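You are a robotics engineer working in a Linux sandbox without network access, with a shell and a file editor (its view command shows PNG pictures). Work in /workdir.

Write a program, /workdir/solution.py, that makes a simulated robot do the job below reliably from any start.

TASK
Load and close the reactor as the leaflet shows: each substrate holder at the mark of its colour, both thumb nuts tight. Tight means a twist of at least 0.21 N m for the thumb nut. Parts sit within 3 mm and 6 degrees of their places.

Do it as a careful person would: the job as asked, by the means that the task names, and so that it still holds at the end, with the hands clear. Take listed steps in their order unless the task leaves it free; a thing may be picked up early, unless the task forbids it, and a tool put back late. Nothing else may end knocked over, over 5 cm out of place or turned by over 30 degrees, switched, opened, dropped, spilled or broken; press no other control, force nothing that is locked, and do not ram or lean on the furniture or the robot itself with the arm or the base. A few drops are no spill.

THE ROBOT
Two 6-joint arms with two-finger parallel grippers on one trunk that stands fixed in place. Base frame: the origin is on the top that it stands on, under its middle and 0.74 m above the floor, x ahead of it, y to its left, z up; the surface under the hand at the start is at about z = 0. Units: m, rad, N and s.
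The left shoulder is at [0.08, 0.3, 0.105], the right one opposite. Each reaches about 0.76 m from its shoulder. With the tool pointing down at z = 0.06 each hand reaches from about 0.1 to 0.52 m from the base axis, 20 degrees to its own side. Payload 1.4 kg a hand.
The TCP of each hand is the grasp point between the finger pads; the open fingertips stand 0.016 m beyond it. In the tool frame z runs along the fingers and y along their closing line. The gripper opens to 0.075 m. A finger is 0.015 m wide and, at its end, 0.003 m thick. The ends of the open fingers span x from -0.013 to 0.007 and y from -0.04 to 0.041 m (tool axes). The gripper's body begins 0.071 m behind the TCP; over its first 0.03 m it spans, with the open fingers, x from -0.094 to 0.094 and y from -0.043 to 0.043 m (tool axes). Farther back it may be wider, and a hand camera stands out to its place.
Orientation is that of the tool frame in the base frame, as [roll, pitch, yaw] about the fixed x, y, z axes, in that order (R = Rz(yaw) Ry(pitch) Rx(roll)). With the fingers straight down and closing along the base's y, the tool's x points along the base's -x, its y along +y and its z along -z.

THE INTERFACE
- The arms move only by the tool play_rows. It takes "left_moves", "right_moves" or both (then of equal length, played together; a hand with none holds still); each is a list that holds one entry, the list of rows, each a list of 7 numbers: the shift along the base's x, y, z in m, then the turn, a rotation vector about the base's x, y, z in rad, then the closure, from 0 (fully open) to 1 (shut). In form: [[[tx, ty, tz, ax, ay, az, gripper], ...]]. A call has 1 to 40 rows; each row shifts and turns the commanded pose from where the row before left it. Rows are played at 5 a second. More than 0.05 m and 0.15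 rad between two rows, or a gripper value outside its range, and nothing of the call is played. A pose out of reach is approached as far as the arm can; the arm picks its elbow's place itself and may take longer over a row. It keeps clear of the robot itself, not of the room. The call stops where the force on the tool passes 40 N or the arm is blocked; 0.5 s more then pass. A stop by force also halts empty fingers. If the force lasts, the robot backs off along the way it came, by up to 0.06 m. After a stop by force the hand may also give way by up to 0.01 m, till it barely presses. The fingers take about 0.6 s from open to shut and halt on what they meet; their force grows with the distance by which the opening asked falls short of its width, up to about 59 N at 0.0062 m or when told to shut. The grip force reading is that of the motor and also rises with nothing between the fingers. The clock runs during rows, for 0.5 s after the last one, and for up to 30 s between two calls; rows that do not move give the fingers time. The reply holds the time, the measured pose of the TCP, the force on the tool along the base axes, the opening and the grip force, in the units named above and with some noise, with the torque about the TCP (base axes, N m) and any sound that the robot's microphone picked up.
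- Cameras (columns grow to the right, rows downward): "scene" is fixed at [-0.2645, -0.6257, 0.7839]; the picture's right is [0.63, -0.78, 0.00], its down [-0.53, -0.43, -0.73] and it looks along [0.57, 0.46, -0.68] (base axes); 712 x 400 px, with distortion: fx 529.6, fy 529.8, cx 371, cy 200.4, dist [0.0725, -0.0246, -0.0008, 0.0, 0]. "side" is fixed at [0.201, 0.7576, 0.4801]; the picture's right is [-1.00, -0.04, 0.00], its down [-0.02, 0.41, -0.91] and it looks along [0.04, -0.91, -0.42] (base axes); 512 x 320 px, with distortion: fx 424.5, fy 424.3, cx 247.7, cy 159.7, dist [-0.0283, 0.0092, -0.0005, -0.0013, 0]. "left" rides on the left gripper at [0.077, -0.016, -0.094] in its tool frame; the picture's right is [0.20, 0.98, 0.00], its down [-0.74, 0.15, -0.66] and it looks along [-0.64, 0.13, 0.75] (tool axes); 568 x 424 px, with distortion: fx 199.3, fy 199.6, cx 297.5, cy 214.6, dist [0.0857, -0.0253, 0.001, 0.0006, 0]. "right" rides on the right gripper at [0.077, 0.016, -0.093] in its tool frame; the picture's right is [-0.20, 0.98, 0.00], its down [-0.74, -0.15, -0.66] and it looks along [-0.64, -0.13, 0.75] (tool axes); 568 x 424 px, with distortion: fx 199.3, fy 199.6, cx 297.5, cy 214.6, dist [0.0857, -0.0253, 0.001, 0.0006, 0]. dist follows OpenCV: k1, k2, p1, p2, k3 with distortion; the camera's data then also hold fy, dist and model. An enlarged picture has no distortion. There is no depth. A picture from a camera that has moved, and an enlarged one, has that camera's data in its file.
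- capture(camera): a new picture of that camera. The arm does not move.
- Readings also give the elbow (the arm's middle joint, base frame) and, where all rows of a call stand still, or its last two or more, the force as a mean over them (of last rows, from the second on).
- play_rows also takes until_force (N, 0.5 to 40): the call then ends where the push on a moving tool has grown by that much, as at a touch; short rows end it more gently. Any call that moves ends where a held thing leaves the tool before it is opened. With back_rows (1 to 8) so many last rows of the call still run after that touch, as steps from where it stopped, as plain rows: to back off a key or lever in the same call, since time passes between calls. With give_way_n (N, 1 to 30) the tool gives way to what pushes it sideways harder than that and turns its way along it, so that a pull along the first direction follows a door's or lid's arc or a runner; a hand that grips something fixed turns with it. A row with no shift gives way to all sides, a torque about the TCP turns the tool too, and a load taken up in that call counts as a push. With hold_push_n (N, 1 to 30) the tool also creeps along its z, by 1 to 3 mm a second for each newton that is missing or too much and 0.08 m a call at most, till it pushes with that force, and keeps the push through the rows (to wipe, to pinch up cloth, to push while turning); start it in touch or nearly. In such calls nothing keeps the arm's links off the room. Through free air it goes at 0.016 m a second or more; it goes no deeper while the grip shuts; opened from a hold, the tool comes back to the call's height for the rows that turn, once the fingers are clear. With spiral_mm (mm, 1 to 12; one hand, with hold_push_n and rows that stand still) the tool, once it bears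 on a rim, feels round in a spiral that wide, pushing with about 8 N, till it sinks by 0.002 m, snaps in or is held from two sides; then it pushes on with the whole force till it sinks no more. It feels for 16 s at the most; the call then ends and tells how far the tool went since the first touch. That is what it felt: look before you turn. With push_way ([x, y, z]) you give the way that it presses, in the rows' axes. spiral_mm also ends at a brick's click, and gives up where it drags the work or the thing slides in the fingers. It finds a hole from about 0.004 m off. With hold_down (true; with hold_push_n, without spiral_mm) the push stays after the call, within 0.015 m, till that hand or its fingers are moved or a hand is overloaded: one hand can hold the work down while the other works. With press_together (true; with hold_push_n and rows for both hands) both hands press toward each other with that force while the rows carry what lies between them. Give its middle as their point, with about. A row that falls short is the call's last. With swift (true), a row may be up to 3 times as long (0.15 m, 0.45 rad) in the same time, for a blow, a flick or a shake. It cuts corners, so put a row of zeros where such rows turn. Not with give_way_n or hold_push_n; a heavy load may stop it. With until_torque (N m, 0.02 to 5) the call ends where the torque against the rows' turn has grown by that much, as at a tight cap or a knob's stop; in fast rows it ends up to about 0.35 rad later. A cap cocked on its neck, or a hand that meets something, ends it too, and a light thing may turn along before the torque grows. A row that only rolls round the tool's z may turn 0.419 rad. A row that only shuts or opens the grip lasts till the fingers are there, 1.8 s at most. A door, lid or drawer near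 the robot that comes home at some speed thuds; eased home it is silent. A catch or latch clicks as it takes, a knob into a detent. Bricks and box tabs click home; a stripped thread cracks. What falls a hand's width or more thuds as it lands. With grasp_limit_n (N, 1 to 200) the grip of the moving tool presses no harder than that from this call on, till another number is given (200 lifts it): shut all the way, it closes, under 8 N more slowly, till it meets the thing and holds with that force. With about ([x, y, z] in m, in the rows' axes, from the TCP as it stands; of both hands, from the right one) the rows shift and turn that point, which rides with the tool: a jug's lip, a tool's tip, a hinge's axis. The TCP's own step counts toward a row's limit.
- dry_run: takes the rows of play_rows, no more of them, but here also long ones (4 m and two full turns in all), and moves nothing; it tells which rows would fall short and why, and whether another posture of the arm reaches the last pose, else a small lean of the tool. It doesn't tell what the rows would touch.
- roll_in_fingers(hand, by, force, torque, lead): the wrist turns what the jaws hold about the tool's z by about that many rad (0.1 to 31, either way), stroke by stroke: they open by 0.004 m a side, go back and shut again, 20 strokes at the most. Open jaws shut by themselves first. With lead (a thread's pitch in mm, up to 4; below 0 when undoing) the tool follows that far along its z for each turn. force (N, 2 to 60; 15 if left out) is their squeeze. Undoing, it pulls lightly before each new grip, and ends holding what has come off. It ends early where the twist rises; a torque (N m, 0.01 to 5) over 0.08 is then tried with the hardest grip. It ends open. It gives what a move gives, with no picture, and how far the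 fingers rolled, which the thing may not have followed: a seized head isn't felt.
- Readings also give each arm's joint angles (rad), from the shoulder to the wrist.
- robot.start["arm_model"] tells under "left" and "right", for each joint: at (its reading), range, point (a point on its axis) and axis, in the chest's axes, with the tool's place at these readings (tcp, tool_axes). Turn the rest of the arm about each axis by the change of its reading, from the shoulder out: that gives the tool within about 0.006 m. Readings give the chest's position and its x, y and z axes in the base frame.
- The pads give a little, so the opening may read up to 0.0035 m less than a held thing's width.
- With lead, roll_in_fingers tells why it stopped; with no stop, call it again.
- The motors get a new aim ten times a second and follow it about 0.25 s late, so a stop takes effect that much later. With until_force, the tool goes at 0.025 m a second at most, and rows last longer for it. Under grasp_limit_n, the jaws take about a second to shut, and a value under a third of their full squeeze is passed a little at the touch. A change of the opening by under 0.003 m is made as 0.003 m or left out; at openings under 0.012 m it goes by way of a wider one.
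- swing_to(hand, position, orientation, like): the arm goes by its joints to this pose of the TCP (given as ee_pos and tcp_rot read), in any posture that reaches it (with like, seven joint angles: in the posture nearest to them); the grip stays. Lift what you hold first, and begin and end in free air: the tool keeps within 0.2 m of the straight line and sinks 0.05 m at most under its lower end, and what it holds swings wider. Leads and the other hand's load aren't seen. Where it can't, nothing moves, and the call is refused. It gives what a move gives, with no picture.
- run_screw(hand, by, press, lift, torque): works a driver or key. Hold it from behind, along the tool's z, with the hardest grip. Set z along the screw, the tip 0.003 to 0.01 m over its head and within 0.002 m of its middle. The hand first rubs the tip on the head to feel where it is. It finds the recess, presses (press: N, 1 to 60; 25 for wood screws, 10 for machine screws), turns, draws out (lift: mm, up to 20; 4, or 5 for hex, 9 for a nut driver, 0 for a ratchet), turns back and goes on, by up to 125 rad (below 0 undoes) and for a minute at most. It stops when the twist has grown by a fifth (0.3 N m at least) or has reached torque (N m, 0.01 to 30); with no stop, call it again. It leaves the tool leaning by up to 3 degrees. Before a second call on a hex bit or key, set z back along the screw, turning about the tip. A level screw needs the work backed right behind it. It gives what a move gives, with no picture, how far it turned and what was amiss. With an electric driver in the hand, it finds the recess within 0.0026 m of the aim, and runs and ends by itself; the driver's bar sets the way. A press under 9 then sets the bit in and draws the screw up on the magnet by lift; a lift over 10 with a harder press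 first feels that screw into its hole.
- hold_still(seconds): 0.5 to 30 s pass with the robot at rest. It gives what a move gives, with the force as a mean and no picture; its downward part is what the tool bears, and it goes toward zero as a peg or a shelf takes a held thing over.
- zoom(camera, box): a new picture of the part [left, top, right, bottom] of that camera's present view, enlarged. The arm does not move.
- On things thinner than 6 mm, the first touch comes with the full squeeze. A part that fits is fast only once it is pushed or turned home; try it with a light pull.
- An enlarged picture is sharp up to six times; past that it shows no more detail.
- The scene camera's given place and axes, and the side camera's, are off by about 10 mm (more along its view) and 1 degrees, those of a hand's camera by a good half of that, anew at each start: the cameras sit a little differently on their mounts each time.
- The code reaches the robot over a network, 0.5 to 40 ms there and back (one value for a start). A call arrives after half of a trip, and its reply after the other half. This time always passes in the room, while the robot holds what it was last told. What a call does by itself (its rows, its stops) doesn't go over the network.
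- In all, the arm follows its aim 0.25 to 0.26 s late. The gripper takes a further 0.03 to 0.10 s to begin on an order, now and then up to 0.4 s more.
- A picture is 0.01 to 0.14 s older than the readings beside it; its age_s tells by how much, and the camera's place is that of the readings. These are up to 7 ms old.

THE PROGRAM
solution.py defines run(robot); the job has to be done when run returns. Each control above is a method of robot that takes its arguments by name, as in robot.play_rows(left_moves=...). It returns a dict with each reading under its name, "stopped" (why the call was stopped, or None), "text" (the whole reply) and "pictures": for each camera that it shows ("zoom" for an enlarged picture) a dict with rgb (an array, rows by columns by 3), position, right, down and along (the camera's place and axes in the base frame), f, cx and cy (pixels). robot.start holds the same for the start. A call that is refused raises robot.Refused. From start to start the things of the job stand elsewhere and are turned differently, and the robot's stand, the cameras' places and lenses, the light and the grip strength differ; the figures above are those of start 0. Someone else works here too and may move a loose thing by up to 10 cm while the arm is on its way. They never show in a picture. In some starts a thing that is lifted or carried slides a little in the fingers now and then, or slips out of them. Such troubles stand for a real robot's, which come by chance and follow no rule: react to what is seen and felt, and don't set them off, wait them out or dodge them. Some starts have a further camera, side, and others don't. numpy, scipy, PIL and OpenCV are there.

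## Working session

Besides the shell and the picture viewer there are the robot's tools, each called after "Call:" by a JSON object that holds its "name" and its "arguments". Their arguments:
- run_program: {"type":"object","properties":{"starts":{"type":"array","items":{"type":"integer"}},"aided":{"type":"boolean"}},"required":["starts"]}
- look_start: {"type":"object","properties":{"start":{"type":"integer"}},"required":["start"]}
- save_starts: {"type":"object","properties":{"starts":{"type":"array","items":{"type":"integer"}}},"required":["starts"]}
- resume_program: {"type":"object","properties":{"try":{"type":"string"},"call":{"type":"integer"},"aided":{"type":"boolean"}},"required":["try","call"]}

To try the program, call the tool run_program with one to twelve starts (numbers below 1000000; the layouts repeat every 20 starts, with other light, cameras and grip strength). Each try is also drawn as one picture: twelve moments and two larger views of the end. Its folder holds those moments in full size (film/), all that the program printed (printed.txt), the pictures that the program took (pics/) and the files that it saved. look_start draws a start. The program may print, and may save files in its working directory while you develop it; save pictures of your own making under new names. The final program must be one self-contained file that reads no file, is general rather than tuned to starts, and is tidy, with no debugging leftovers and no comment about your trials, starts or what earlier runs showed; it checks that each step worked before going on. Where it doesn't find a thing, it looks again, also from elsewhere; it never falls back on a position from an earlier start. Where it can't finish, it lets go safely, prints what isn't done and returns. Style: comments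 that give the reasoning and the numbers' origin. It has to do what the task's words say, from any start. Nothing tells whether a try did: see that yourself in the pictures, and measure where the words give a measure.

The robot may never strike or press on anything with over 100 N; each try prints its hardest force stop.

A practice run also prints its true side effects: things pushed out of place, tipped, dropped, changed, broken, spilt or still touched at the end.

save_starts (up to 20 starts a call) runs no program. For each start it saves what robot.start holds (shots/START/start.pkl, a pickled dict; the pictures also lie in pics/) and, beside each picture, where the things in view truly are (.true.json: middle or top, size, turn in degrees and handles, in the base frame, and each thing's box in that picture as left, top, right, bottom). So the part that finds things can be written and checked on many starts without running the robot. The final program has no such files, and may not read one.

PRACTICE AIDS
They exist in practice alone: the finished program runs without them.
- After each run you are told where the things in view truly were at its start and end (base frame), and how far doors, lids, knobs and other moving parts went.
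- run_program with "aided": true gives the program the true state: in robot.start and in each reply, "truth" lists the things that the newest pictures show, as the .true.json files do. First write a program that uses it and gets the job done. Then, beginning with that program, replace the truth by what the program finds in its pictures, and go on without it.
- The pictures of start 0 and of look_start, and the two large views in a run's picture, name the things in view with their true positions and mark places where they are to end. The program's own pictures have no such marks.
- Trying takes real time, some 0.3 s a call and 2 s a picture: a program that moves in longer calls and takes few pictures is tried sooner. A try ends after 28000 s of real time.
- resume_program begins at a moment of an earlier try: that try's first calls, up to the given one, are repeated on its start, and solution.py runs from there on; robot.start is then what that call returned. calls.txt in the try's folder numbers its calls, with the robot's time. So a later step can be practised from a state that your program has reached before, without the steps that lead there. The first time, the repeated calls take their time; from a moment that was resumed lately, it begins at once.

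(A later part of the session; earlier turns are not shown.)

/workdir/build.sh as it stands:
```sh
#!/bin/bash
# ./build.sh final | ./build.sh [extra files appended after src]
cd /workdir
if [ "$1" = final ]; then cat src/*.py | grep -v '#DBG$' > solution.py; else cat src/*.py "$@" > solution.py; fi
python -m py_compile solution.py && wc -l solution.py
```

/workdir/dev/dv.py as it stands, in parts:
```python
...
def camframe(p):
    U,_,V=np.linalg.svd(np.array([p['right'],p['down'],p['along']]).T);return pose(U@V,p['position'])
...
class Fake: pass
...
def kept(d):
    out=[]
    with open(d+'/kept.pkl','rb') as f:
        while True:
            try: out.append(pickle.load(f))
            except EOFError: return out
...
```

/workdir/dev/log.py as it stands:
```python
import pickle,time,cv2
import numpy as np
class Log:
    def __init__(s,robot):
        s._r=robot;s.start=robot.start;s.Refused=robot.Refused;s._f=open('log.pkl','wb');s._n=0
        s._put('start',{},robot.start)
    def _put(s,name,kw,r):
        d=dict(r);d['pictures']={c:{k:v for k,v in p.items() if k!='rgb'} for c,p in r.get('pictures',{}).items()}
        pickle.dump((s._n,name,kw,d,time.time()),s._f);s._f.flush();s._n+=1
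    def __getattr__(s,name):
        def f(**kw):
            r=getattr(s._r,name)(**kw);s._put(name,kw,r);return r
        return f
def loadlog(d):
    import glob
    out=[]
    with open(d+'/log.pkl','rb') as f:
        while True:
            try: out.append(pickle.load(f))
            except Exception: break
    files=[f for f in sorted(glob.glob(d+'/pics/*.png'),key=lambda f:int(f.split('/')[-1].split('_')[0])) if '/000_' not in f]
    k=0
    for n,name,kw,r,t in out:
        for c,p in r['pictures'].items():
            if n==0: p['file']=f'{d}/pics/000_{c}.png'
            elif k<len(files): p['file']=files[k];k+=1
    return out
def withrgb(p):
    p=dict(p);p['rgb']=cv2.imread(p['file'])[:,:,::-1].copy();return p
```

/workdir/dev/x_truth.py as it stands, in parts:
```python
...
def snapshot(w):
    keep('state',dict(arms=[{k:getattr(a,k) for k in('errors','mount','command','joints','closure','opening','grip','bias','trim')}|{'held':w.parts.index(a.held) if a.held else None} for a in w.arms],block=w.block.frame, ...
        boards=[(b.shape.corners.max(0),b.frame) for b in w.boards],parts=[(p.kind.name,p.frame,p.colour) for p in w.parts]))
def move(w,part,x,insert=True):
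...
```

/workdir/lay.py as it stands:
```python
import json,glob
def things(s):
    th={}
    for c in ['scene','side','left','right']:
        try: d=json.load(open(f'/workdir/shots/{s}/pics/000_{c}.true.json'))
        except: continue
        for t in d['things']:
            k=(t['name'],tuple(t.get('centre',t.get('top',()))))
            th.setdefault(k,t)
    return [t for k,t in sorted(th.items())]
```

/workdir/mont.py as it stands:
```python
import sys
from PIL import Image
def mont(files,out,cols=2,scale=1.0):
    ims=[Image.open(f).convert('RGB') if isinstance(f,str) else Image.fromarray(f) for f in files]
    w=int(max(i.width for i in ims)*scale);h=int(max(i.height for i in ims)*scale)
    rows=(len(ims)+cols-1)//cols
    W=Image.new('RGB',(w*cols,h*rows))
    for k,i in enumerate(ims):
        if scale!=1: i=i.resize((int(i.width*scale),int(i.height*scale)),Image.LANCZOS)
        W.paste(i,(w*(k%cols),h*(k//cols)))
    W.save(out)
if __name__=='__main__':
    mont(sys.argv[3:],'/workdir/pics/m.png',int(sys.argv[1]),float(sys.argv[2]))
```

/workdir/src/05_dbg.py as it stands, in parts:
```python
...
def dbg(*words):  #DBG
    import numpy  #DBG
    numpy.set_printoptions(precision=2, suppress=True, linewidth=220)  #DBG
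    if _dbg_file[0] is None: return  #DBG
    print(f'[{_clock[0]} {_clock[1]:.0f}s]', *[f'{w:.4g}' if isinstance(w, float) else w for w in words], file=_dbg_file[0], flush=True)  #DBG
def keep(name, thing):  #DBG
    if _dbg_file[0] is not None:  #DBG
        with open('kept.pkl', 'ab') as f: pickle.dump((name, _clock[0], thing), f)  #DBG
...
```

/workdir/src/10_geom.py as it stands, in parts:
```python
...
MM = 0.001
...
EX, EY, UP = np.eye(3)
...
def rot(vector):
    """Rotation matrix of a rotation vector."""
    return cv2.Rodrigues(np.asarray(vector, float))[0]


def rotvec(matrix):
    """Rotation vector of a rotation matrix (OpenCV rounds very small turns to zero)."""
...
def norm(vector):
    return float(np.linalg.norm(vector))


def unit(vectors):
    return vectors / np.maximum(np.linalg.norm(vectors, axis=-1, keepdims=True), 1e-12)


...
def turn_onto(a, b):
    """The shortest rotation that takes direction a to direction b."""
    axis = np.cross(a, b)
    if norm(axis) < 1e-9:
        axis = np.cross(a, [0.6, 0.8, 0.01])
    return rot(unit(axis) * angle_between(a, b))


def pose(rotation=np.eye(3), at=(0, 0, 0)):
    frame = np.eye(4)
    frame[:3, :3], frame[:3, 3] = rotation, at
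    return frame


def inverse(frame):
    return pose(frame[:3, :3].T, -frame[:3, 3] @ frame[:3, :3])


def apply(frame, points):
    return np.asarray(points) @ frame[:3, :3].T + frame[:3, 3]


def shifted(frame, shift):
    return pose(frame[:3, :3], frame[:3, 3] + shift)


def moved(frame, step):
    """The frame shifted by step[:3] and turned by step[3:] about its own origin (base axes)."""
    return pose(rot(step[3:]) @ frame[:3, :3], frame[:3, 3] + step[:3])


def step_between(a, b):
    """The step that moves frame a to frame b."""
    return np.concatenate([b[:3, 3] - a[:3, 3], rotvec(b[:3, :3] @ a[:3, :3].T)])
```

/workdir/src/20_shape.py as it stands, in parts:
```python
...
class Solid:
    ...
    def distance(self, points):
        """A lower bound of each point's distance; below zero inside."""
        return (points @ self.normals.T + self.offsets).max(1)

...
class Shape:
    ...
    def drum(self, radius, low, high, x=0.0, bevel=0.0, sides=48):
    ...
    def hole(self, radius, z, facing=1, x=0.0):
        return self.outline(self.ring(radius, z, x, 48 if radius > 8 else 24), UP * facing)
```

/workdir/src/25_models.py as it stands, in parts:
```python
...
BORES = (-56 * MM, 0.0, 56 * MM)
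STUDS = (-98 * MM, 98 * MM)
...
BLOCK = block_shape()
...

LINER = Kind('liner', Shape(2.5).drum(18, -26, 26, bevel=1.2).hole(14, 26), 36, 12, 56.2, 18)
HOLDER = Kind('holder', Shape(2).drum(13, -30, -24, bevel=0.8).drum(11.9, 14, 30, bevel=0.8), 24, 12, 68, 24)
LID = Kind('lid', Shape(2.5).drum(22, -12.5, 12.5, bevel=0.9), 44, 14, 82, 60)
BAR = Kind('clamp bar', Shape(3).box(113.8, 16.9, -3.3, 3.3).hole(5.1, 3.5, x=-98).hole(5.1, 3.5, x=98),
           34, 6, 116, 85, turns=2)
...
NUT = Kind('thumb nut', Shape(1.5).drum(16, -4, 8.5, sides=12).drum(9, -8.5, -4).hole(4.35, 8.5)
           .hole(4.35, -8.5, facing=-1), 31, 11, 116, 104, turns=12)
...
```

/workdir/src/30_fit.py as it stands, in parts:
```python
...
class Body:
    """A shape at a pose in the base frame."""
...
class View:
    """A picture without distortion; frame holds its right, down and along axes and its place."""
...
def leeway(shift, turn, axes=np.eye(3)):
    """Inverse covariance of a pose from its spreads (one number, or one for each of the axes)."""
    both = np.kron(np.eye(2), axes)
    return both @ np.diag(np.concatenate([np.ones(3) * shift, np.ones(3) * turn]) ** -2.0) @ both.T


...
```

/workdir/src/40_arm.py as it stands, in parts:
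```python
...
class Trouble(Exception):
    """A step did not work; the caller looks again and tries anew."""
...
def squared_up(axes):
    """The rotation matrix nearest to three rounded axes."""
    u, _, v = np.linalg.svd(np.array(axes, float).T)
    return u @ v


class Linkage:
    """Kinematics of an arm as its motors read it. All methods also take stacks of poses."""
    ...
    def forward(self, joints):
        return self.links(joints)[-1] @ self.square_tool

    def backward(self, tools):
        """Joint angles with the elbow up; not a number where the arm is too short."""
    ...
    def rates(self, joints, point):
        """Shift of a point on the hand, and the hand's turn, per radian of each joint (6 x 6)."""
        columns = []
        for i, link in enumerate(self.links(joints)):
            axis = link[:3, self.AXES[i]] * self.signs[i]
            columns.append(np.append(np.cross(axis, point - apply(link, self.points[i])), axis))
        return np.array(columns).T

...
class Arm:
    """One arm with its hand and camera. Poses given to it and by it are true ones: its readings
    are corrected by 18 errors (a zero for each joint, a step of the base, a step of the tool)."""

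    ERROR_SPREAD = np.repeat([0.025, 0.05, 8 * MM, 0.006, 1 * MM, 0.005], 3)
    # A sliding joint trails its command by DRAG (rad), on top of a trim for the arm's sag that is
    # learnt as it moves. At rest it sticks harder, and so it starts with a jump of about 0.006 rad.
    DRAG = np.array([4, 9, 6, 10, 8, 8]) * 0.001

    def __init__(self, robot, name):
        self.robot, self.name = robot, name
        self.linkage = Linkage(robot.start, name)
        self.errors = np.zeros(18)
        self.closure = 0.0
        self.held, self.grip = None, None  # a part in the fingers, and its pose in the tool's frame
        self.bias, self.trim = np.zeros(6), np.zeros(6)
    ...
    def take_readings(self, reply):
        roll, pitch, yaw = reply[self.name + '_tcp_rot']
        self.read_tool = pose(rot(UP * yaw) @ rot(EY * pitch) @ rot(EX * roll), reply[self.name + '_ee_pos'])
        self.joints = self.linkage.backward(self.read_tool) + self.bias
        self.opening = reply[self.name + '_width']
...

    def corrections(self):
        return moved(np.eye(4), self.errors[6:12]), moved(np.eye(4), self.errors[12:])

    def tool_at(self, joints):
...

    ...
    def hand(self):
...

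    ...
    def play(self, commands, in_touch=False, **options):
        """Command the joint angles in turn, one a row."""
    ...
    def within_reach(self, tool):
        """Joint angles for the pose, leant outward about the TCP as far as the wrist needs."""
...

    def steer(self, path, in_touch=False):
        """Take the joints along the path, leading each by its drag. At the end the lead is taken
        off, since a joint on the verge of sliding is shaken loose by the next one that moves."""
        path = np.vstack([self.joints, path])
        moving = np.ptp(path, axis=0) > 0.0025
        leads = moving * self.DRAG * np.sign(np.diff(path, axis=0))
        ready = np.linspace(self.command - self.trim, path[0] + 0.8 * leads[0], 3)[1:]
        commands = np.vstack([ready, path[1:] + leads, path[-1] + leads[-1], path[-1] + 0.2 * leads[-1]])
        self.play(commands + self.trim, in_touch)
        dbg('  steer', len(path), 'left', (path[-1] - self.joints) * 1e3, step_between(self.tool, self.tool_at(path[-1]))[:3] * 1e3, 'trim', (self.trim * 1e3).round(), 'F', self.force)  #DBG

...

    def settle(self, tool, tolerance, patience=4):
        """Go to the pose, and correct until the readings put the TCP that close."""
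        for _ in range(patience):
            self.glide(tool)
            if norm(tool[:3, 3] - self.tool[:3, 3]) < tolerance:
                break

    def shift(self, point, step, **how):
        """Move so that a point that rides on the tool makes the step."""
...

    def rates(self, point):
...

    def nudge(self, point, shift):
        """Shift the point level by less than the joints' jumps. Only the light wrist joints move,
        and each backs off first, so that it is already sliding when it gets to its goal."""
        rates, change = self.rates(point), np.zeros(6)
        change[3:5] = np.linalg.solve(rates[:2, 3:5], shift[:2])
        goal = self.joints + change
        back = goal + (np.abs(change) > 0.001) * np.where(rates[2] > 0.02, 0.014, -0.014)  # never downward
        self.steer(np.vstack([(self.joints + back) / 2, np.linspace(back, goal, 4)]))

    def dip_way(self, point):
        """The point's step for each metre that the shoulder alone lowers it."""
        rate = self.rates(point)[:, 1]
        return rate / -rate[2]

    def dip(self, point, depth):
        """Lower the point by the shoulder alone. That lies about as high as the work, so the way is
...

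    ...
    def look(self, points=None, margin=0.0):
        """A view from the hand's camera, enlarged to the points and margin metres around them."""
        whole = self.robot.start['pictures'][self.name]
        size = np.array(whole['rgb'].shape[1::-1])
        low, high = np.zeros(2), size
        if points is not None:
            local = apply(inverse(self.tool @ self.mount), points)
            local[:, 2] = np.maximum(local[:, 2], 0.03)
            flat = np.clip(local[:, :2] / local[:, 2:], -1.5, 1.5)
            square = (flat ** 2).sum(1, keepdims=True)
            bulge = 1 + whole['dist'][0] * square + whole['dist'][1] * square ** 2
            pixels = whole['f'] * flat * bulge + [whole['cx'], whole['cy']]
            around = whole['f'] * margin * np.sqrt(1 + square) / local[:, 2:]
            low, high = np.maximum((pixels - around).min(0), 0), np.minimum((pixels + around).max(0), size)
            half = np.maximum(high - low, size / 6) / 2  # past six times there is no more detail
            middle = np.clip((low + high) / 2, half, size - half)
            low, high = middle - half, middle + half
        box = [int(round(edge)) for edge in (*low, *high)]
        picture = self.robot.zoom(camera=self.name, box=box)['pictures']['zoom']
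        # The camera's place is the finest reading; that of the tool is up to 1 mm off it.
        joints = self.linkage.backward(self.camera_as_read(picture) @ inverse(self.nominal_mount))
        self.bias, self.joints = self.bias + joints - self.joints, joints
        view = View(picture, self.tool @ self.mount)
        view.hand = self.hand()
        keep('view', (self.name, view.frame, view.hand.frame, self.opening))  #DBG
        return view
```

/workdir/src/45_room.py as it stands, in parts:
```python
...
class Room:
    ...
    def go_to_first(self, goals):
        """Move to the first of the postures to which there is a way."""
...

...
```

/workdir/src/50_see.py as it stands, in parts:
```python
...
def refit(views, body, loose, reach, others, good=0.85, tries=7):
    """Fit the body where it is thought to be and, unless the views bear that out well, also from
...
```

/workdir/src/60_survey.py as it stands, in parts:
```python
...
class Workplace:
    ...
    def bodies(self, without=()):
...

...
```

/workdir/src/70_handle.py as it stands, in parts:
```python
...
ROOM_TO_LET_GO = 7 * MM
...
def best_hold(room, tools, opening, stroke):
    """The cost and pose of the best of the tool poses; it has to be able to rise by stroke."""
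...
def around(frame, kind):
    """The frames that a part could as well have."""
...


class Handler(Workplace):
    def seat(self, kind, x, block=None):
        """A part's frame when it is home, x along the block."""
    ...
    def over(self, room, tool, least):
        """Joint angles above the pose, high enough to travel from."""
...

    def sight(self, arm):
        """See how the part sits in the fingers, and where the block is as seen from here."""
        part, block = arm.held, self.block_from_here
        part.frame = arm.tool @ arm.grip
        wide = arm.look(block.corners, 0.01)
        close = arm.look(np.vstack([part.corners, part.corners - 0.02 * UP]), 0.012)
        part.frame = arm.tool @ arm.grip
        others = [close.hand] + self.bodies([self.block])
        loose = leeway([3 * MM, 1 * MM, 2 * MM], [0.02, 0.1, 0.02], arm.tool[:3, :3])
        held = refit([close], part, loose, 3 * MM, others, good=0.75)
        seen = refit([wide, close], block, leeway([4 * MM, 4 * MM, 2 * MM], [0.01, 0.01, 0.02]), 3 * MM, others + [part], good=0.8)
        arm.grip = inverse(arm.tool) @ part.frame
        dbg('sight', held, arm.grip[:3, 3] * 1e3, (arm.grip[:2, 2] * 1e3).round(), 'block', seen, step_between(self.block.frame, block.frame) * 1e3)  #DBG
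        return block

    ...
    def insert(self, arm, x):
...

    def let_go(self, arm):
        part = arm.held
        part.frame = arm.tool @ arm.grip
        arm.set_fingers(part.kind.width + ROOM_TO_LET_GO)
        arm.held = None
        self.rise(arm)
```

```bash
cd /workdir && cat > dev/c2.py <<'E'
import sys;sys.path.insert(0,'/workdir/dev')
from dv import *
from scipy.optimize import least_squares
np.set_printoptions(precision=1,suppress=True,linewidth=200)
for s in (0,4,12):
    d=f'runs/014_start{s}';K=kept(d);L=loadlog(d);rb=Fake();rb.start=L[0][3];a=Arm(rb,'left');lk=a.linkage
    qr=lambda c:np.array(L[c][3]['left_joint angles'])[lk.JOINTS]
    R=[(n,c,x) for n,c,x in K if n.startswith('ramp')];R=R[:len(R)//4*4]
    print('start',s)
    D=np.array([qr(c)-x[2] for n,c,x in R]).reshape(-1,4,6)*1e3;print(' read-ik mean',D.mean(1).round(1).tolist(),'sd',D.std(1).mean(0))
    C=lk.forward(np.array([x[1] for n,c,x in R]));Q=np.array([qr(c) for n,c,x in R]);sg=np.array([int(n[4:]) for n,c,x in R])[:,None]
    def e(p,C=C): return lk.backward(pose(at=p[:3])@C@pose(rot(p[3:6])))
    r=least_squares(lambda p:np.nan_to_num((e(p)-Q-sg*p[6:]).ravel(),nan=1),np.zeros(12));print(' off',r.x[:6]*1e3,'drag',r.x[6:]*1e3)
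    E=((e(r.x)-Q)*1e3).reshape(-1,4,6)
    for x in E: print('   drag',(x[0]+x[2]-x[1]-x[3])/4,'centre',x.mean(0),'rep',x[0]-x[2],x[1]-x[3])
    A=[(n,c,x) for n,c,x in K if n[:2] in('ra','T1','T2','T3')]
    tau=np.array([lk.rates(x[2],lk.forward(x[2])[:3,3]).T@np.r_[x[3],x[4]] for n,c,x in A]);ee=e(r.x,lk.forward(np.array([x[1] for n,c,x in A])))-np.array([qr(c) for n,c,x in A])
    print(' K',np.array([np.polyfit(ee[:,j],-tau[:,j],1)[0] for j in range(6)]),'corr',np.array([np.corrcoef(ee[:,j],-tau[:,j])[0,1] for j in range(6)]).round(2).tolist(),'tau sd',tau.std(0).round(2).tolist())
    for t in ('T1h','T1','T2h','T2'):
        X=ee[[n==t for n,c,x in A]][1:];print('  ',t,X.mean(0)*1e3,X.std(0)*1e3,'tau',tau[[n==t for n,c,x in A]].mean(0).round(2).tolist())
    print(' start',rb.start['left_ee_pos'],rb.start['left_tcp_rot'],'cmd0',(a.read_tool[:3,3]+r.x[:3]).round(4).tolist(),rotvec(a.read_tool[:3,:3]@rot(r.x[3:6])@np.diag([-1,1,-1]))*1e3)
E
python dev/c2.py
```

```text
start 0
 read-ik mean [[3.9, -1.1, 0.3, 2.7, 1.3, 2.5], [-3.7, 0.3, -1.1, 0.5, -1.9, -3.2], [2.8, -2.8, 3.5, 0.2, 0.6, 2.5], [3.1, -15.1, 26.4, -11.1, 3.9, 2.6]] sd [0.6 0.9 1.1 1.  0.7 0.7]
 off [-0.2  1.  -1.1 -9.2  9.4  0.8] drag [ 4.6 14.3  4.4  9.8  9.8  5.9]
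   drag [ 6.  12.5  7.  10.  11.5  6.3] centre [ 3.  -2.1  6.1 -0.7  8.6  1. ] rep [ 0.  6. -4.  4.  0. -2.] [ 2.  4. -4.  2.  0.  3.]
   drag [ 4.3 10.7  6.3  9.7 10.   6. ] centre [-6.1  4.4  0.1  5.4 -5.  -7.1] rep [-3.  1.  2.  0.  0.  2.] [ 0.  0.  3. -3. -2. -2.]
   drag [ 4.3 16.8  3.   7.8  8.7  6.5] centre [-0.3 -4.6  6.7 -1.4  6.3 -0.4] rep [ 0. -4. -4. -4.  3.  2.] [ 3. -7. 12. -7.  0.  0.]
   drag [ 4.  17.   1.5 11.7  8.8  5. ] centre [ 2.2  3.6 -8.2 -0.5  9.5  2.6] rep [ 0. -4.  3. -8.  1.  0.] [ 2.  2. -5. 11. -2.  0.]
 K [24.8  7.5  9.4  1.1 -1.7  4.1] corr [0.48, 0.27, 0.21, 0.02, -0.17, 0.4] tau sd [0.2, 0.4, 0.61, 0.52, 0.09, 0.05]
   T1h [ 7.2 -2.4 -1.3 12.8 21.3  7.5] [1.5 2.  4.1 2.8 2.  1.6] tau [-0.13, -0.19, -0.46, -0.42, 0.03, -0.04]
   T1 [ 0.1 19.5 -7.7  6.7 11.8 -1.5] [1.6 2.8 3.1 1.8 2.3 1.4] tau [0.11, -0.14, 0.12, 0.26, -0.06, 0.01]
   T2h [  2.6  -0.9 -18.6  18.3  21.2   0.8] [0.9 1.3 2.3 3.  2.1 0.9] tau [-0.02, 0.3, 0.22, 0.01, -0.01, -0.02]
   T2 [  2.   22.4 -15.7  11.3  12.3  -0.4] [1.2 3.6 1.  2.2 1.8 0.5] tau [0.02, 0.03, 0.29, 0.33, -0.0, 0.0]
 start [0.396, 0.2946, 0.1209] [-3.129, -0.015, -3.14] cmd0 [0.3958, 0.2956, 0.1198] [-3.4 24.4  0.7]
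start 4
 read-ik mean [[-5.0, -3.0, 2.3, -2.3, 1.0, -5.2], [3.6, -1.2, 2.2, -0.2, 1.5, 4.2], [-2.7, -0.8, 1.3, -3.6, 1.1, -3.7], [-5.1, 11.0, -19.3, 6.0, -3.2, -5.5]] sd [0.6 0.8 0.9 1.1 0.8 0.8]
 off [-0.1  1.3 -0.7 -7.6  2.2  1.6] drag [ 5.2 15.8  2.2 10.6  9.3  6.3]
   drag [ 5.3 14.8  6.7 10.   8.2  8. ] centre [ 0.8  0.6  1.1  1.9  5.2 -0.1] rep [-3.  3. -5.  2. -2.  2.] [ 0.  0.  0.  0. -3. -2.]
   drag [ 5.  12.7  7.   9.  11.   5. ] centre [-3.6  0.6 -0.5  4.6 -3.6 -6.2] rep [  0.   5. -13.   9.  -2.   0.] [-4.  0. -9.  7. -4. -4.]
   drag [ 5.  19.5  1.  14.5  7.7  5.5] centre [ 0.1 -4.3  8.6  0.1  5.9 -1. ] rep [-2. -7. 16. -7. -2.  0.] [ -4.  11. -20.   9.   1.  -6.]
   drag [ 5.7 16.3 -5.8  8.7 10.3  6.8] centre [ 2.9  6.3 -7.1 -5.2  5.8  3.5] rep [ 2.  0.  5. -3.  3.  0.] [-3. -9. 14. -4. -4. -3.]
 K [24.4  2.2  9.9  8.9 -0.6  3.9] corr [0.36, 0.1, 0.18, 0.16, -0.04, 0.39] tau sd [0.26, 0.34, 0.55, 0.5, 0.11, 0.05]
   T1h [  6.9 -10.1   9.9   4.5  19.5   7.8] [0.5 2.4 5.8 3.8 2.3 1.5] tau [-0.33, -0.25, -0.53, -0.46, 0.11, -0.06]
   T1 [ 1.1 16.6  0.2 -0.4 12.   0.6] [1.1 5.  3.3 3.  2.4 1.6] tau [0.02, 0.09, 0.36, 0.37, -0.02, 0.01]
   T2h [ 2.5 -7.7 -4.4 11.5 20.  -0.2] [1.3 2.3 4.8 2.9 2.2 0.7] tau [-0.04, 0.11, -0.16, -0.29, -0.02, -0.0]
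   T2 [ 0.9 18.7 -5.2  3.9 12.2 -0.3] [1.2 4.  5.2 2.8 2.1 0.7] tau [-0.13, -0.01, 0.41, 0.5, 0.04, -0.01]
 start [0.3982, 0.2945, 0.1159] [-3.131, -0.006, -3.138] cmd0 [0.3981, 0.2958, 0.1152] [-3.   8.2  2. ]
start 12
 read-ik mean [[2.5, -5.7, 5.5, -1.0, -1.1, 3.8], [0.1, 2.9, -5.3, 3.6, 0.9, 0.8], [1.1, -5.7, 9.2, -3.5, -2.2, 2.3], [-1.3, -18.0, 30.8, -14.3, -4.3, 0.6]] sd [0.6 0.7 1.2 1.3 0.7 0.8]
 off [ 0.1  0.6 -1.  -8.3  8.  -1.1] drag [ 3.8 12.5  7.9  6.9 11.6  6.3]
   drag [ 4.3 10.3  9.2  8.5 12.2  7.3] centre [2.3 3.3 2.4 0.9 7.4 2. ] rep [ 5.  3. -4.  2.  9. 10.] [-6.  4. -1.  0. -6. -5.]
   drag [ 4.3 10.2  9.5  7.3 11.3  6.5] centre [ -7.5   2.7  -2.7   5.6  -6.1 -10.1] rep [-7. -4.  7. -5. -2. -8.] [-4.  5. -7.  4. -1. -4.]
   drag [ 2.5 12.  10.5  3.5 10.5  5.5] centre [ 1.7 -7.  10.3 -3.4  6.  -0.1] rep [ 2.  6. -8.  3.  2.  0.] [ 2.  0.  6. -3.  2.  0.]
   drag [ 4.  17.5  2.3  8.5 12.2  6. ] centre [ 3.4  5.6 -7.7 -1.1  9.2  4.7] rep [  2.  13. -14.  14.   5.   4.] [  0.  -1. -13.   0.   0.  -4.]
 K [ 6.4  2.3  6.7 16.3  0.2  3. ] corr [0.11, 0.09, 0.15, 0.31, 0.02, 0.37] tau sd [0.21, 0.38, 0.62, 0.53, 0.09, 0.04]
   T1h [ 4.5 -7.7  3.1 13.9 19.8  6.1] [1.5 4.5 8.  3.8 2.9 2.9] tau [-0.04, -0.36, -0.9, -0.83, -0.02, -0.02]
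   T1 [  0.1  21.2 -11.3   8.8  14.3  -0.4] [0.3 3.6 4.3 2.2 2.8 1.6] tau [0.07, 0.18, 0.5, 0.47, -0.05, 0.02]
   T2h [  0.6  -2.2 -13.9  18.3  20.1   0.6] [0.5 3.3 4.1 5.3 2.6 0.3] tau [0.08, 0.02, -0.2, -0.28, -0.07, -0.01]
   T2 [  0.5  23.6 -17.9  12.9  13.7   0.7] [0.4 5.3 7.9 6.  1.5 0.5] tau [0.1, 0.09, 0.33, 0.33, -0.04, -0.0]
 start [0.3982, 0.2946, 0.1173] [-3.129, -0.007, 3.141] cmd0 [0.3983, 0.2952, 0.1163] [-4.3 15.   0.5]
```

```bash
cd /workdir && cat > dev/c3.py <<'E'
import sys;sys.path.insert(0,'/workdir/dev')
from dv import *
from scipy.optimize import least_squares
np.set_printoptions(precision=1,suppress=True,linewidth=200)
for d in ('runs/014_start0','runs/014_start4','runs/014_start12','runs/011_start12'):
    L=loadlog(d);rb=Fake();rb.start=L[0][3];a=Arm(rb,'left');lk=a.linkage
    at=np.array(rb.start['arm_model']['left']['at'])[lk.JOINTS];T0=lk.forward(at)
    print(d,'at-read',(at-np.array(rb.start['left_joint angles'])[lk.JOINTS])*1e3,'read_tool-model',step_between(T0,a.read_tool)*1e3)
    S=[];M=[];last=L[0][3]
    for n,name,kw,r,t in L:
        if 'left_ee_pos' in r:
            last=r
            if 'left_moves' in kw: a.take_readings(r);q=np.array(r['left_joint angles'])[lk.JOINTS];S.append(step_between(lk.forward(q),a.read_tool))
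        if name=='zoom' and kw['camera']=='left':
            q=np.array(last['left_joint angles'])[lk.JOINTS];M.append(step_between(inverse(T0)@camframe(rb.start['pictures']['left']),inverse(lk.forward(q))@camframe(r['pictures']['zoom'])))
    S=np.array(S)*1e3;M=np.array(M)*1e3
    print(' tcp-fk(q) mean',S.mean(0),'sd',S.std(0).round(2).tolist(),'by fifths',[x.mean(0)[:3].round(1).tolist() for x in np.array_split(S,5)]);print(' mount',M.mean(0),M.std(0).round(2).tolist(),len(M))
E
python dev/c3.py
```

```text
runs/014_start0 at-read [-0.1  0.8 -0.1 -0.  -0.2  0.3] read_tool-model [ 0.2  0.1 -0.2 -0.7 -1.2  0.3]
 tcp-fk(q) mean [ 0.2  0.  -0.2  0.1  0.1 -0. ] sd [0.24, 0.23, 0.27, 0.93, 0.88, 1.02] by fifths [[0.1, 0.1, -0.3], [0.2, 0.0, -0.1], [0.3, 0.1, -0.2], [0.2, -0.0, -0.3], [0.1, 0.1, -0.1]]
 mount [ 0.1  0.8  0.5  0.2 -0.1 -0.2] [0.77, 0.77, 0.26, 0.62, 0.93, 0.7] 5
runs/014_start4 at-read [ 0.1 -0.1  0.1 -0.1  0.1 -0.1] read_tool-model [ 0.2 -0.2 -0.1 -0.   1.6  0.7]
 tcp-fk(q) mean [ 0.2 -0.1 -0.1  0.1  0.   0.1] sd [0.26, 0.24, 0.28, 1.13, 0.87, 0.92] by fifths [[0.1, -0.1, -0.0], [0.2, -0.0, -0.0], [0.1, -0.1, -0.1], [0.2, -0.0, -0.1], [0.1, -0.1, -0.1]]
 mount [-0.2 -1.3 -0.3  1.7  0.2  0.3] [0.67, 0.87, 0.31, 0.84, 0.64, 0.33] 5
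runs/014_start12 at-read [-0.3  0.1 -0.3  0.8 -0.9  0.6] read_tool-model [ 0.1  0.2 -0.1  0.  -0.1 -1.4]
 tcp-fk(q) mean [ 0.1  0.1 -0.1 -0.1  0.1  0.2] sd [0.28, 0.21, 0.25, 0.98, 1.03, 1.07] by fifths [[-0.1, 0.1, -0.0], [0.2, 0.2, -0.1], [0.1, 0.1, -0.1], [0.1, 0.1, -0.2], [0.2, 0.2, -0.1]]
 mount [-0.5  0.8  0.2 -0.7  1.7  1.1] [0.71, 0.6, 0.25, 0.98, 1.38, 0.71] 5
runs/011_start12 at-read [-0.3  0.1 -0.3  0.8 -0.9  0.6] read_tool-model [ 0.1  0.2 -0.1  0.  -0.1 -1.4]
 tcp-fk(q) mean [ 0.1  0.1 -0.  -0.3 -0.1 -0.2] sd [0.19, 0.27, 0.25, 0.79, 0.86, 1.19] by fifths [[0.1, 0.3, 0.1], [0.1, 0.2, -0.1], [0.3, 0.2, -0.2], [0.1, 0.1, -0.0], [0.0, -0.1, -0.1]]
 mount [0.4 1.3 0.4 1.5 1.8 1.4] [0.57, 0.52, 0.37, 1.31, 2.02, 0.97] 21
```

```bash
cd /workdir
python - <<'E'
import re
p='/workdir/src/40_arm.py';s=open(p).read()
old=s[s.index("    DRAG = np.array([4, 9"):s.index("    def corrections(self):")]
new='''    DRAG = np.array([4.5, 14, 7, 9.5, 10.5, 6.5]) * 0.001
    STIFFNESS = np.array([80, 80, 80, 10, 10, 10])  # N m per rad

    def __init__(self, robot, name):
        self.robot, self.name = robot, name
        self.linkage = Linkage(robot.start, name)
        self.errors, self.trim = np.zeros(18), np.zeros(6)
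        self.closure = 0.0
        self.held, self.grip = None, None  # a part in the fingers, and its pose in the tool's frame
        self.take_readings(robot.start)
        self.command = self.joints
        picture = robot.start['pictures'][name]
        camera = pose(squared_up([picture[key] for key in ('right', 'down', 'along')]), picture['position'])
        self.mount = self.nominal_mount = inverse(self.linkage.forward(self.joints)) @ camera

    def take_readings(self, reply):
        self.joints = np.array(reply[self.name + '_joint angles'])[Linkage.JOINTS]
        self.opening = reply[self.name + '_width']
        self.force = np.array(reply[self.name + '_contact_force'])
        self.torque = np.array(reply[self.name + '_moment'])

'''
s=s.replace(old,new)
old=s[s.index("        picture = self.robot.zoom(camera"):s.index("        view.hand = self.hand()")]
s=s.replace(old,"        view = View(self.robot.zoom(camera=self.name, box=box)['pictures']['zoom'], self.tool @ self.mount)\n")
old=s[s.index("    def steer(self, path"):s.index("    def settle(self")]
new='''    def steer(self, path, in_touch=False, push=0.0):
        """Take the joints along the path, leading each by its drag. At the end the lead is taken
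        off, since a joint on the verge of sliding is shaken loose by the next one that moves.
        To push down (N), each joint is led further by as much as that force bends it."""
        path = np.vstack([self.joints, path])
        moving = np.ptp(path, axis=0) > 0.0025
        leads = moving * self.DRAG * np.sign(np.diff(path, axis=0))
        bend = -push * self.rates(self.tool[:3, 3])[2] / self.STIFFNESS
        ready = np.linspace(self.command - self.trim - bend, path[0] + 0.8 * leads[0], 3)[1:]
        commands = np.vstack([ready, path[1:] + leads, path[-1] + leads[-1], path[-1] + 0.2 * leads[-1]])
        self.play(commands + self.trim + bend, in_touch or push > 0)
        dbg('  steer', len(path), 'left', (path[-1] - self.joints) * 1e3, step_between(self.tool, self.tool_at(path[-1]))[:3] * 1e3, 'trim', (self.trim * 1e3).round(), 'F', self.force, self.torque)  #DBG

    def glide(self, tool, pace=6 * MM, **how):
        """Go straight to the pose at up to pace metres a row."""
        start = self.tool
        step = step_between(start, tool)
        count = math.ceil(max(norm(step[:3]) / pace, norm(step[3:]) / 0.05, 2))
        self.steer([self.within_reach(moved(start, share * step))
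                    for share in np.arange(1, count + 1) / count], **how)

'''
s=s.replace(old,new)
old=s[s.index("    def nudge(self"):s.index("    def dip_way(self")]
new='''    def nudge(self, point, step, turning):
        """Shift the point level (and turn it about the vertical) by less than the joints' jumps.
        Only the light wrist joints move, and each backs off first, so that it is already sliding
        when it gets to its goal. That repeats to 0.5 mm."""
        rates, change = self.rates(point), np.zeros(6)
        wanted, wrist = ([0, 1, 5], [3, 4, 5]) if turning else ([0, 1], [3, 4])
        change[wrist] = np.linalg.solve(rates[np.ix_(wanted, wrist)], step[wanted])
        goal = self.joints + change
        back = goal + (np.abs(change) > 0.0012) * np.where(rates[2] > 0.02, 0.018, -0.018)  # never downward
        self.steer(np.vstack([(self.joints + back) / 2, np.linspace(back, goal, 4)]))

'''
s=s.replace(old,new);open(p,'w').write(s)

p='/workdir/src/70_handle.py';s=open(p).read()
old=s[s.index("    def sight(self, arm):"):s.index("    def let_go(self")]
new='''    def sight(self, arm, trust_distance=True):
        """See how the part sits in the fingers, and where the block is as seen from here."""
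        part, block = arm.held, self.block_from_here
        part.frame = arm.tool @ arm.grip
        wide = arm.look(block.corners, 0.01)
        close = arm.look(np.vstack([part.corners, part.corners - 0.02 * UP]), 0.012)
        others = [close.hand] + self.bodies([self.block])
        loose = leeway([3 * MM, 1 * MM, 2 * MM], [0.02, 0.1, 0.02], arm.tool[:3, :3])
        if trust_distance:
            line = np.append(unit(part.at - close.at), [0, 0, 0])
            loose = loose + np.outer(line, line) / (0.05 * MM) ** 2
        held = refit([close], part, loose, 3 * MM, others, good=0.75, tries=1 if trust_distance else 7)
        seen = refit([wide, close], block, leeway([4 * MM, 4 * MM, 2 * MM], [0.01, 0.01, 0.02]), 3 * MM, others + [part], good=0.8)
        arm.grip = inverse(arm.tool) @ part.frame
        dbg('sight', held, arm.grip[:3, 3] * 1e3, (arm.grip[:2, 2] * 1e3).round(), 'block', seen, step_between(self.block.frame, block.frame) * 1e3)  #DBG
        keep('sight', (part.kind.name, part.frame, block.frame))  #DBG

    def bring(self, arm, x):
        """Bring the held part to just over its place."""
        kind, room = arm.held.kind, self.room(arm)
        depth = kind.entry - kind.seat
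        _, tool = best_hold(room, around(self.seat(kind, x), kind) @ inverse(arm.grip),
                            kind.width + ROOM_TO_LET_GO, depth + 4 * MM)
        if tool is None:
            raise Trouble(f'the {arm.held.name} cannot be put in as it is held')
        room.go_to_first([self.over(room, tool, depth + 0.02)])
        arm.glide(shifted(tool, UP * (depth + 12 * MM)))
        self.block_from_here = Body(BLOCK, self.block.frame)
        self.sight(arm, trust_distance=False)

    def misalignment(self, arm, x):
        """The middle of the held part's underside, and the step that would take it to where it
        begins to enter."""
        part, block = arm.held, self.block_from_here
        part.frame = arm.tool @ arm.grip
        foot = part.at - part.kind.half * part.axis
        if part.kind is BAR:
            turn = min((step_between(part.frame, frame)[3:] for frame in around(block.frame, BAR)), key=norm)
        else:
            turn = rotvec(turn_onto(part.axis, block.axis))
        miss = np.append(apply(block.frame, (x, 0, part.kind.entry)) - foot, turn)
        dbg(' miss', miss * 1e3, [(t['centre'], t['tilt']) for t in self.robot.last.get('truth') or [] if 'centre' in t and norm(t['centre'] - part.at) < 0.012])  #DBG
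        return foot, miss

    def line_up(self, arm, x, aim):
        """Hover about 5 mm up, so that a dip would land the part at aim from its place."""
        for _ in range(10):
            foot, miss = self.misalignment(arm, x)
            height, way = -miss[2], arm.dip_way(foot)
            landing = miss + aim - height * way
            off = norm(landing[:2]) + abs(landing[5]) * STUDS[1]
            if not 2 * MM < height < 9 * MM or off > 4 * MM or norm(landing[3:5]) > 0.03:
                arm.shift(foot, miss + aim - 5 * MM * way)
                self.sight(arm)
            elif off > 0.6 * MM:
                dbg('NUDGE', landing * 1e3)  #DBG
                arm.nudge(foot, landing, arm.held.kind is BAR)
            else:
                break

    def enter(self, arm, x):
        """Line the held part up and dip it in. If it lands on the rim, lift it and try again."""
        aim = np.zeros(6)
        for attempt in range(12):
            self.line_up(arm, x, aim)
            foot, miss = self.misalignment(arm, x)
            dbg('DIP', attempt)  #DBG
            arm.dip(foot, 7 * MM - miss[2])
            self.sight(arm)
            foot, miss = self.misalignment(arm, x)
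            if miss[2] > 2.5 * MM and norm(miss[:2]) < 3 * MM:
                return
            # One camera judges distance poorly. The touch tells the part's height, and so its distance.
            line = arm.held.at - (arm.tool @ arm.mount)[:3, 3]
            arm.grip = inverse(arm.tool) @ shifted(arm.held.frame, line * np.clip(miss[2], -2 * MM, 2 * MM) / line[2])
            arm.dip(foot, -6 * MM)
            aim[:2] = 0.6 * MM * math.sqrt(attempt) * rot(UP * 2.4 * attempt)[0, :2]
        raise Trouble(f'the {arm.held.name} does not go in')

    def wobble(self, arm, foot, push):
        """Push while rocking the part about its foot, which frees it where it has wedged."""
        upright = pose(at=foot) @ pose(turn_onto(arm.held.axis, self.block_from_here.axis))
        path = [upright @ pose(rot(rot(UP * angle) @ EX * 0.03 * math.sin(angle / 4))) @ pose(at=-foot) @ arm.tool
                for angle in np.linspace(0, 4 * math.pi, 17)]
        arm.steer([arm.within_reach(tool) for tool in path], push=push)

    def insert(self, arm, x):
        kind = arm.held.kind
        self.bring(arm, x)
        self.enter(arm, x)
        before, pushes = 1, [4, 8]
        while True:
            foot, miss = self.misalignment(arm, x)
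            left = kind.entry - kind.seat - miss[2]
            if left < 1.5 * MM:
                break
            if before - left > 2 * MM:
                arm.shift(foot, np.append(-min(left + 2 * MM, 12 * MM) * UP, miss[3:]), pace=3 * MM, in_touch=True)
            elif pushes:
                dbg('WOBBLE')  #DBG
                self.wobble(arm, foot, pushes.pop(0))
            else:
                break
            before = left
        arm.steer([arm.joints], in_touch=True)
        self.sight(arm)
        self.misalignment(arm, x)
        self.let_go(arm)

'''
s=s.replace(old,new);open(p,'w').write(s)
p='/workdir/src/25_models.py';s=open(p).read()
s=s.replace("drum(18, -26, 26, bevel=1.2).hole(14, 26)","drum(17.95, -26, 26, bevel=0.95).hole(14.2, 25.8)");open(p,'w').write(s)
E
cat > dev/x_a.py <<'E'
def tz(w,a,p):
    a.look(p.corners,0.02)
    T=[t for t in w.robot.truth if 'centre' in t and norm((t['centre']-p.at)[:2])<0.012 and p.kind.name.split()[-1] in t['name'].split()[-1]];dbg('TRUTH',p.name,T,'believed',p.at*1e3)
    if T: p.frame=shifted(p.frame,UP*(T[0]['centre'][2]-p.at[2]))
    return p.at[2]-p.kind.half
def main(w):
    for p,x in zip([p for p in w.parts if p.kind is LINER],BORES):
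        a=move(w,p,x);z=tz(w,a,p)
    HOLDER.entry=LID.entry=z+0.052;HOLDER.seat=z+0.003;LID.seat=LID.entry-0.022;snapshot(w)
    for c,x in zip(w.colours,BORES[:2]): p=[p for p in w.parts if p.colour==c][0];tz(w,move(w,p,x),p)
    for p,x in zip([p for p in w.parts if p.kind is LID],BORES[:2]): tz(w,move(w,p,x),p)
E
grep -n "read_tool\|\.bias\|camera_as_read" src/*.py dev/x_truth.py; sed -i "s/'grip','bias','trim'/'grip','trim'/" dev/x_truth.py; ./build.sh dev/x_truth.py dev/x_a.py
```

```text
1385 solution.py
```

```bash
cd /workdir && cat >> dev/x_truth.py <<'E'
def scene(w,at,cam='scene',r=0.06):
    p=w.robot.start['pictures'].get(cam)
    if not p: return
    l=(at-p['position'])@np.array([p['right'],p['down'],p['along']]).T;u=p['f']*l[:2]/l[2]+[p['cx'],p['cy']];h=max(p['f']*r/l[2],34)
    try: w.robot.zoom(camera=cam,box=[int(v) for v in (u[0]-h*1.5,u[1]-h,u[0]+h*1.5,u[1]+h)]);dbg('SCENE',cam)
    except w.robot.Refused: pass
def raw(a,name,**kw):
    t0=a.tool;r=getattr(a.robot,name)(**kw);a.take_readings(r)
    dbg('RAW',name,{k:v for k,v in kw.items() if 'moves' not in k},'moved',step_between(t0,a.tool)*1e3,'F',a.force,a.torque,'q',a.joints,'open',a.opening);return r
def tz(w,a,p):
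    a.look(p.corners,0.02)
    T=[t for t in w.robot.truth if 'centre' in t and norm((t['centre']-p.at)[:2])<0.012 and p.kind.name.split()[-1] in t['name'].split()[-1]];dbg('TRUTH',p.name,T,'believed',p.at*1e3)
    if T: p.frame=shifted(p.frame,UP*(T[0]['centre'][2]-p.at[2]))
    return p.at[2]-p.kind.half
E
cat > dev/x_a.py <<'E'
def nut(w):
    NUT.seat=0.110
    p=[p for p in w.parts if p.kind is NUT][0];a=w.arms[1]
    x=min(STUDS,key=lambda x:abs(norm((w.seat(NUT,x)[:3,3]-a.linkage.points[0])[:2])-0.32))
    a=move(w,p,x,False);w.bring(a,x);snapshot(w)
    for k in range(3):
        w.line_up(a,x,np.array([0,2*MM,0,0,0,0])*(k==0));foot,miss=w.misalignment(a,x);dbg('DIP');a.dip(foot,7*MM-miss[2]);w.sight(a);foot,miss=w.misalignment(a,x);scene(w,foot);scene(w,foot,'side')
        if k<2: a.dip(foot,-6*MM-miss[2])
    snapshot(w)
    for k in range(2):
        a.shift(foot,np.array([0,0,0,0,0,-0.6]),push=3);w.sight(a);w.misalignment(a,x)
    for k in range(3):
        raw(a,'roll_in_fingers',hand=a.name,by=6.28,lead=1.25);tz(w,a,p);scene(w,foot)
def main(w):
    if w.block.at[1]<-0.18: return nut(w)
    for p,x in zip([p for p in w.parts if p.kind is LINER],BORES):
        a=move(w,p,x);z=tz(w,a,p)
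    HOLDER.entry=LID.entry=z+0.052;HOLDER.seat=z+0.003;LID.seat=LID.entry-0.022;snapshot(w)
    for c,x in zip(w.colours,BORES[:2]): p=[p for p in w.parts if p.colour==c][0];tz(w,move(w,p,x),p)
    for p,x in zip([p for p in w.parts if p.kind is LID],BORES[:2]): tz(w,move(w,p,x),p)
E
./build.sh dev/x_truth.py dev/x_a.py
```

```text
1408 solution.py
```

Call:
{"name": "run_program", "arguments": {"starts": [0,12,6], "aided": true}}

```text
start 0: the program ran to its end; ended at 208 s after 135 calls; force stops 0; side effects: reactor block is still touched; picture: runs/015_start0/film.png
truly, at the start (base frame, m): reactor block middle [0.291, -0.193, 0.058], turned 179.0 degrees; white liner middle [0.416, 0.227, 0.034], turned 11.0 degrees; blue substrate holder middle [0.24, 0.14, 0.038], turned -96.0 degrees; liner lid middle [0.298, 0.206, 0.021], turned -179.0 degrees; white liner middle [0.389, 0.124, 0.034], turned -96.0 degrees; orange substrate holder middle [0.232, 0.068, 0.038], turned -96.0 degrees; liner lid middle [0.315, 0.132, 0.021], turned -96.0 degrees; white liner middle [0.381, 0.051, 0.034], turned -96.0 degrees; green substrate holder middle [0.248, 0.213, 0.038], turned -96.0 degrees; liner lid middle [0.306, 0.06, 0.021], turned -96.0 degrees; clamp bar middle [0.353, -0.397, 0.024], turned -82.0 degrees; disc spring pack middle [0.218, -0.315, 0.014], turned -123.0 degrees; disc spring pack middle [0.3, -0.407, 0.014], turned -101.0 degrees; thumb nut middle [0.232, -0.491, 0.017], turned -163.0 degrees; thumb nut middle [0.3, -0.505, 0.017], turned -16.0 degrees; clamp board middle [0.304, -0.404, 0.01], turned -82.0 degrees
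truly, at the end (base frame, m): reactor block middle [0.291, -0.193, 0.058], turned 179.0 degrees; white liner middle [0.416, 0.227, 0.034], turned 11.0 degrees; blue substrate holder middle [0.24, 0.14, 0.038], turned -96.0 degrees; liner lid middle [0.298, 0.206, 0.021], turned -179.0 degrees; white liner middle [0.389, 0.124, 0.034], turned -96.0 degrees; orange substrate holder middle [0.232, 0.068, 0.038], turned -96.0 degrees; liner lid middle [0.315, 0.132, 0.021], turned -96.0 degrees; white liner middle [0.381, 0.051, 0.034], turned -96.0 degrees; green substrate holder middle [0.248, 0.213, 0.038], turned -96.0 degrees; liner lid middle [0.306, 0.06, 0.021], turned -96.0 degrees; clamp bar middle [0.353, -0.397, 0.024], turned -82.0 degrees; disc spring pack middle [0.218, -0.315, 0.014], turned -123.0 degrees; disc spring pack middle [0.3, -0.407, 0.014], turned -101.0 degrees; thumb nut middle [0.274, -0.454, 0.017], turned -160.0 degrees; thumb nut middle [0.3, -0.505, 0.017], turned -16.0 degrees; blue t-shirt middle [0.237, 0.423, 0.044], its own corners (two of the hem, then the upper outer ends) [[0.143, 0.414, 0.003], [0.247, 0.441, 0.002], [0.156, 0.294, 0.012], [0.168, 0.482, 0.001]], the middle of its top edge [0.347, 0.39, 0.005], 12% lying open
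EXC Trouble('the right arm cannot reach there')

start 12: the program ran to its end; ended at 346 s after 262 calls; force stops 0; side effects: reactor liner0 is still touched; picture: runs/015_start12/film.png
truly, at the start (base frame, m): reactor block middle [0.318, -0.089, 0.058], turned -107.0 degrees; white liner middle [0.383, 0.269, 0.034], turned -88.0 degrees; blue substrate holder middle [0.252, 0.201, 0.038], turned -44.0 degrees; liner lid middle [0.308, 0.266, 0.021], turned -88.0 degrees; white liner middle [0.419, 0.206, 0.034], turned 178.0 degrees; orange substrate holder middle [0.206, 0.141, 0.038], turned -107.0 degrees; liner lid middle [0.311, 0.193, 0.021], turned -88.0 degrees; white liner middle [0.389, 0.123, 0.034], turned -88.0 degrees; green substrate holder middle [0.22, 0.281, 0.038], turned -147.0 degrees; liner lid middle [0.297, 0.12, 0.021], turned 2.0 degrees; clamp bar middle [0.367, -0.429, 0.024], turned -89.0 degrees; disc spring pack middle [0.268, -0.269, 0.006], turned 128.0 degrees; disc spring pack middle [0.244, -0.378, 0.014], turned 9.0 degrees; thumb nut middle [0.321, -0.423, 0.017], turned 6.0 degrees; thumb nut middle [0.191, -0.429, 0.009], turned -66.0 degrees; reactor leaflet middle [0.573, -0.301, 0.133], turned -89.0 degrees
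truly, at the end (base frame, m): reactor block middle [0.318, -0.089, 0.058], turned -107.0 degrees; white liner middle [0.339, -0.036, 0.088], turned -118.0 degrees; blue substrate holder middle [0.252, 0.201, 0.038], turned -44.0 degrees; liner lid middle [0.308, 0.266, 0.021], turned -88.0 degrees; white liner middle [0.419, 0.206, 0.034], turned 178.0 degrees; liner lid middle [0.311, 0.193, 0.021], turned -88.0 degrees; white liner middle [0.389, 0.123, 0.034], turned -88.0 degrees; green substrate holder middle [0.22, 0.281, 0.038], turned -147.0 degrees; liner lid middle [0.297, 0.12, 0.021], turned 2.0 degrees; clamp bar middle [0.367, -0.429, 0.024], turned -89.0 degrees; disc spring pack middle [0.268, -0.269, 0.006], turned 128.0 degrees; disc spring pack middle [0.244, -0.378, 0.014], turned 9.0 degrees; thumb nut middle [0.321, -0.423, 0.017], turned 6.0 degrees; thumb nut middle [0.191, -0.429, 0.009], turned -66.0 degrees; clamp board middle [0.317, -0.429, 0.01], turned -89.0 degrees; liner board middle [0.311, 0.193, 0.004], turned -88.0 degrees
EXC Trouble('the liner does not go in')

start 6: the program ran to its end; ended at 384 s after 298 calls; force stops 1, the hardest at 40 N; side effects: reactor liner0 is still touched; picture: runs/015_start6/film.png
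truly, at the start (base frame, m): reactor block middle [0.26, -0.101, 0.058], turned 121.0 degrees; white liner middle [0.406, 0.231, 0.034], turned -98.0 degrees; blue substrate holder middle [0.243, 0.162, 0.038], turned -104.0 degrees; liner lid middle [0.307, 0.254, 0.021], turned -180.0 degrees; white liner middle [0.374, 0.183, 0.034], turned -98.0 degrees; orange substrate holder middle [0.19, 0.138, 0.038], turned -147.0 degrees; liner lid middle [0.3, 0.193, 0.021], turned -98.0 degrees; white liner middle [0.364, 0.111, 0.034], turned -98.0 degrees; green substrate holder middle [0.223, 0.278, 0.038], turned -137.0 degrees; liner lid middle [0.29, 0.121, 0.021], turned -98.0 degrees; clamp bar middle [0.371, -0.383, 0.024], turned -89.0 degrees; disc spring pack middle [0.252, -0.275, 0.014], turned -36.0 degrees; disc spring pack middle [0.302, -0.389, 0.014], turned -88.0 degrees; thumb nut middle [0.238, -0.423, 0.017], turned 136.0 degrees; thumb nut middle [0.304, -0.481, 0.017], turned 16.0 degrees; reactor leaflet middle [0.56, -0.299, 0.133], turned -93.0 degrees
truly, at the end (base frame, m): reactor block middle [0.261, -0.102, 0.058], turned 121.0 degrees; white liner middle [0.288, -0.154, 0.075], turned 69.0 degrees; blue substrate holder middle [0.243, 0.162, 0.038], turned -104.0 degrees; liner lid middle [0.307, 0.254, 0.021], turned -180.0 degrees; white liner middle [0.374, 0.183, 0.034], turned -98.0 degrees; orange substrate holder middle [0.19, 0.138, 0.038], turned -147.0 degrees; liner lid middle [0.3, 0.193, 0.021], turned -98.0 degrees; white liner middle [0.364, 0.111, 0.034], turned -98.0 degrees; green substrate holder middle [0.223, 0.278, 0.038], turned -137.0 degrees; clamp bar middle [0.371, -0.383, 0.024], turned -89.0 degrees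; disc spring pack middle [0.252, -0.275, 0.014], turned -36.0 degrees; disc spring pack middle [0.302, -0.389, 0.014], turned -88.0 degrees; thumb nut middle [0.238, -0.423, 0.017], turned 136.0 degrees; thumb nut middle [0.304, -0.481, 0.017], turned 16.0 degrees; clamp board middle [0.321, -0.384, 0.01], turned -89.0 degrees; reactor leaflet middle [0.56, -0.299, 0.133], turned -93.0 degrees
EXC Halted('the left arm stopped: stopped in row 13 (left hand): the force on the tool passed its limit at 40 N (the readings are from after the stop); the commanded pose is now the measured one')
```

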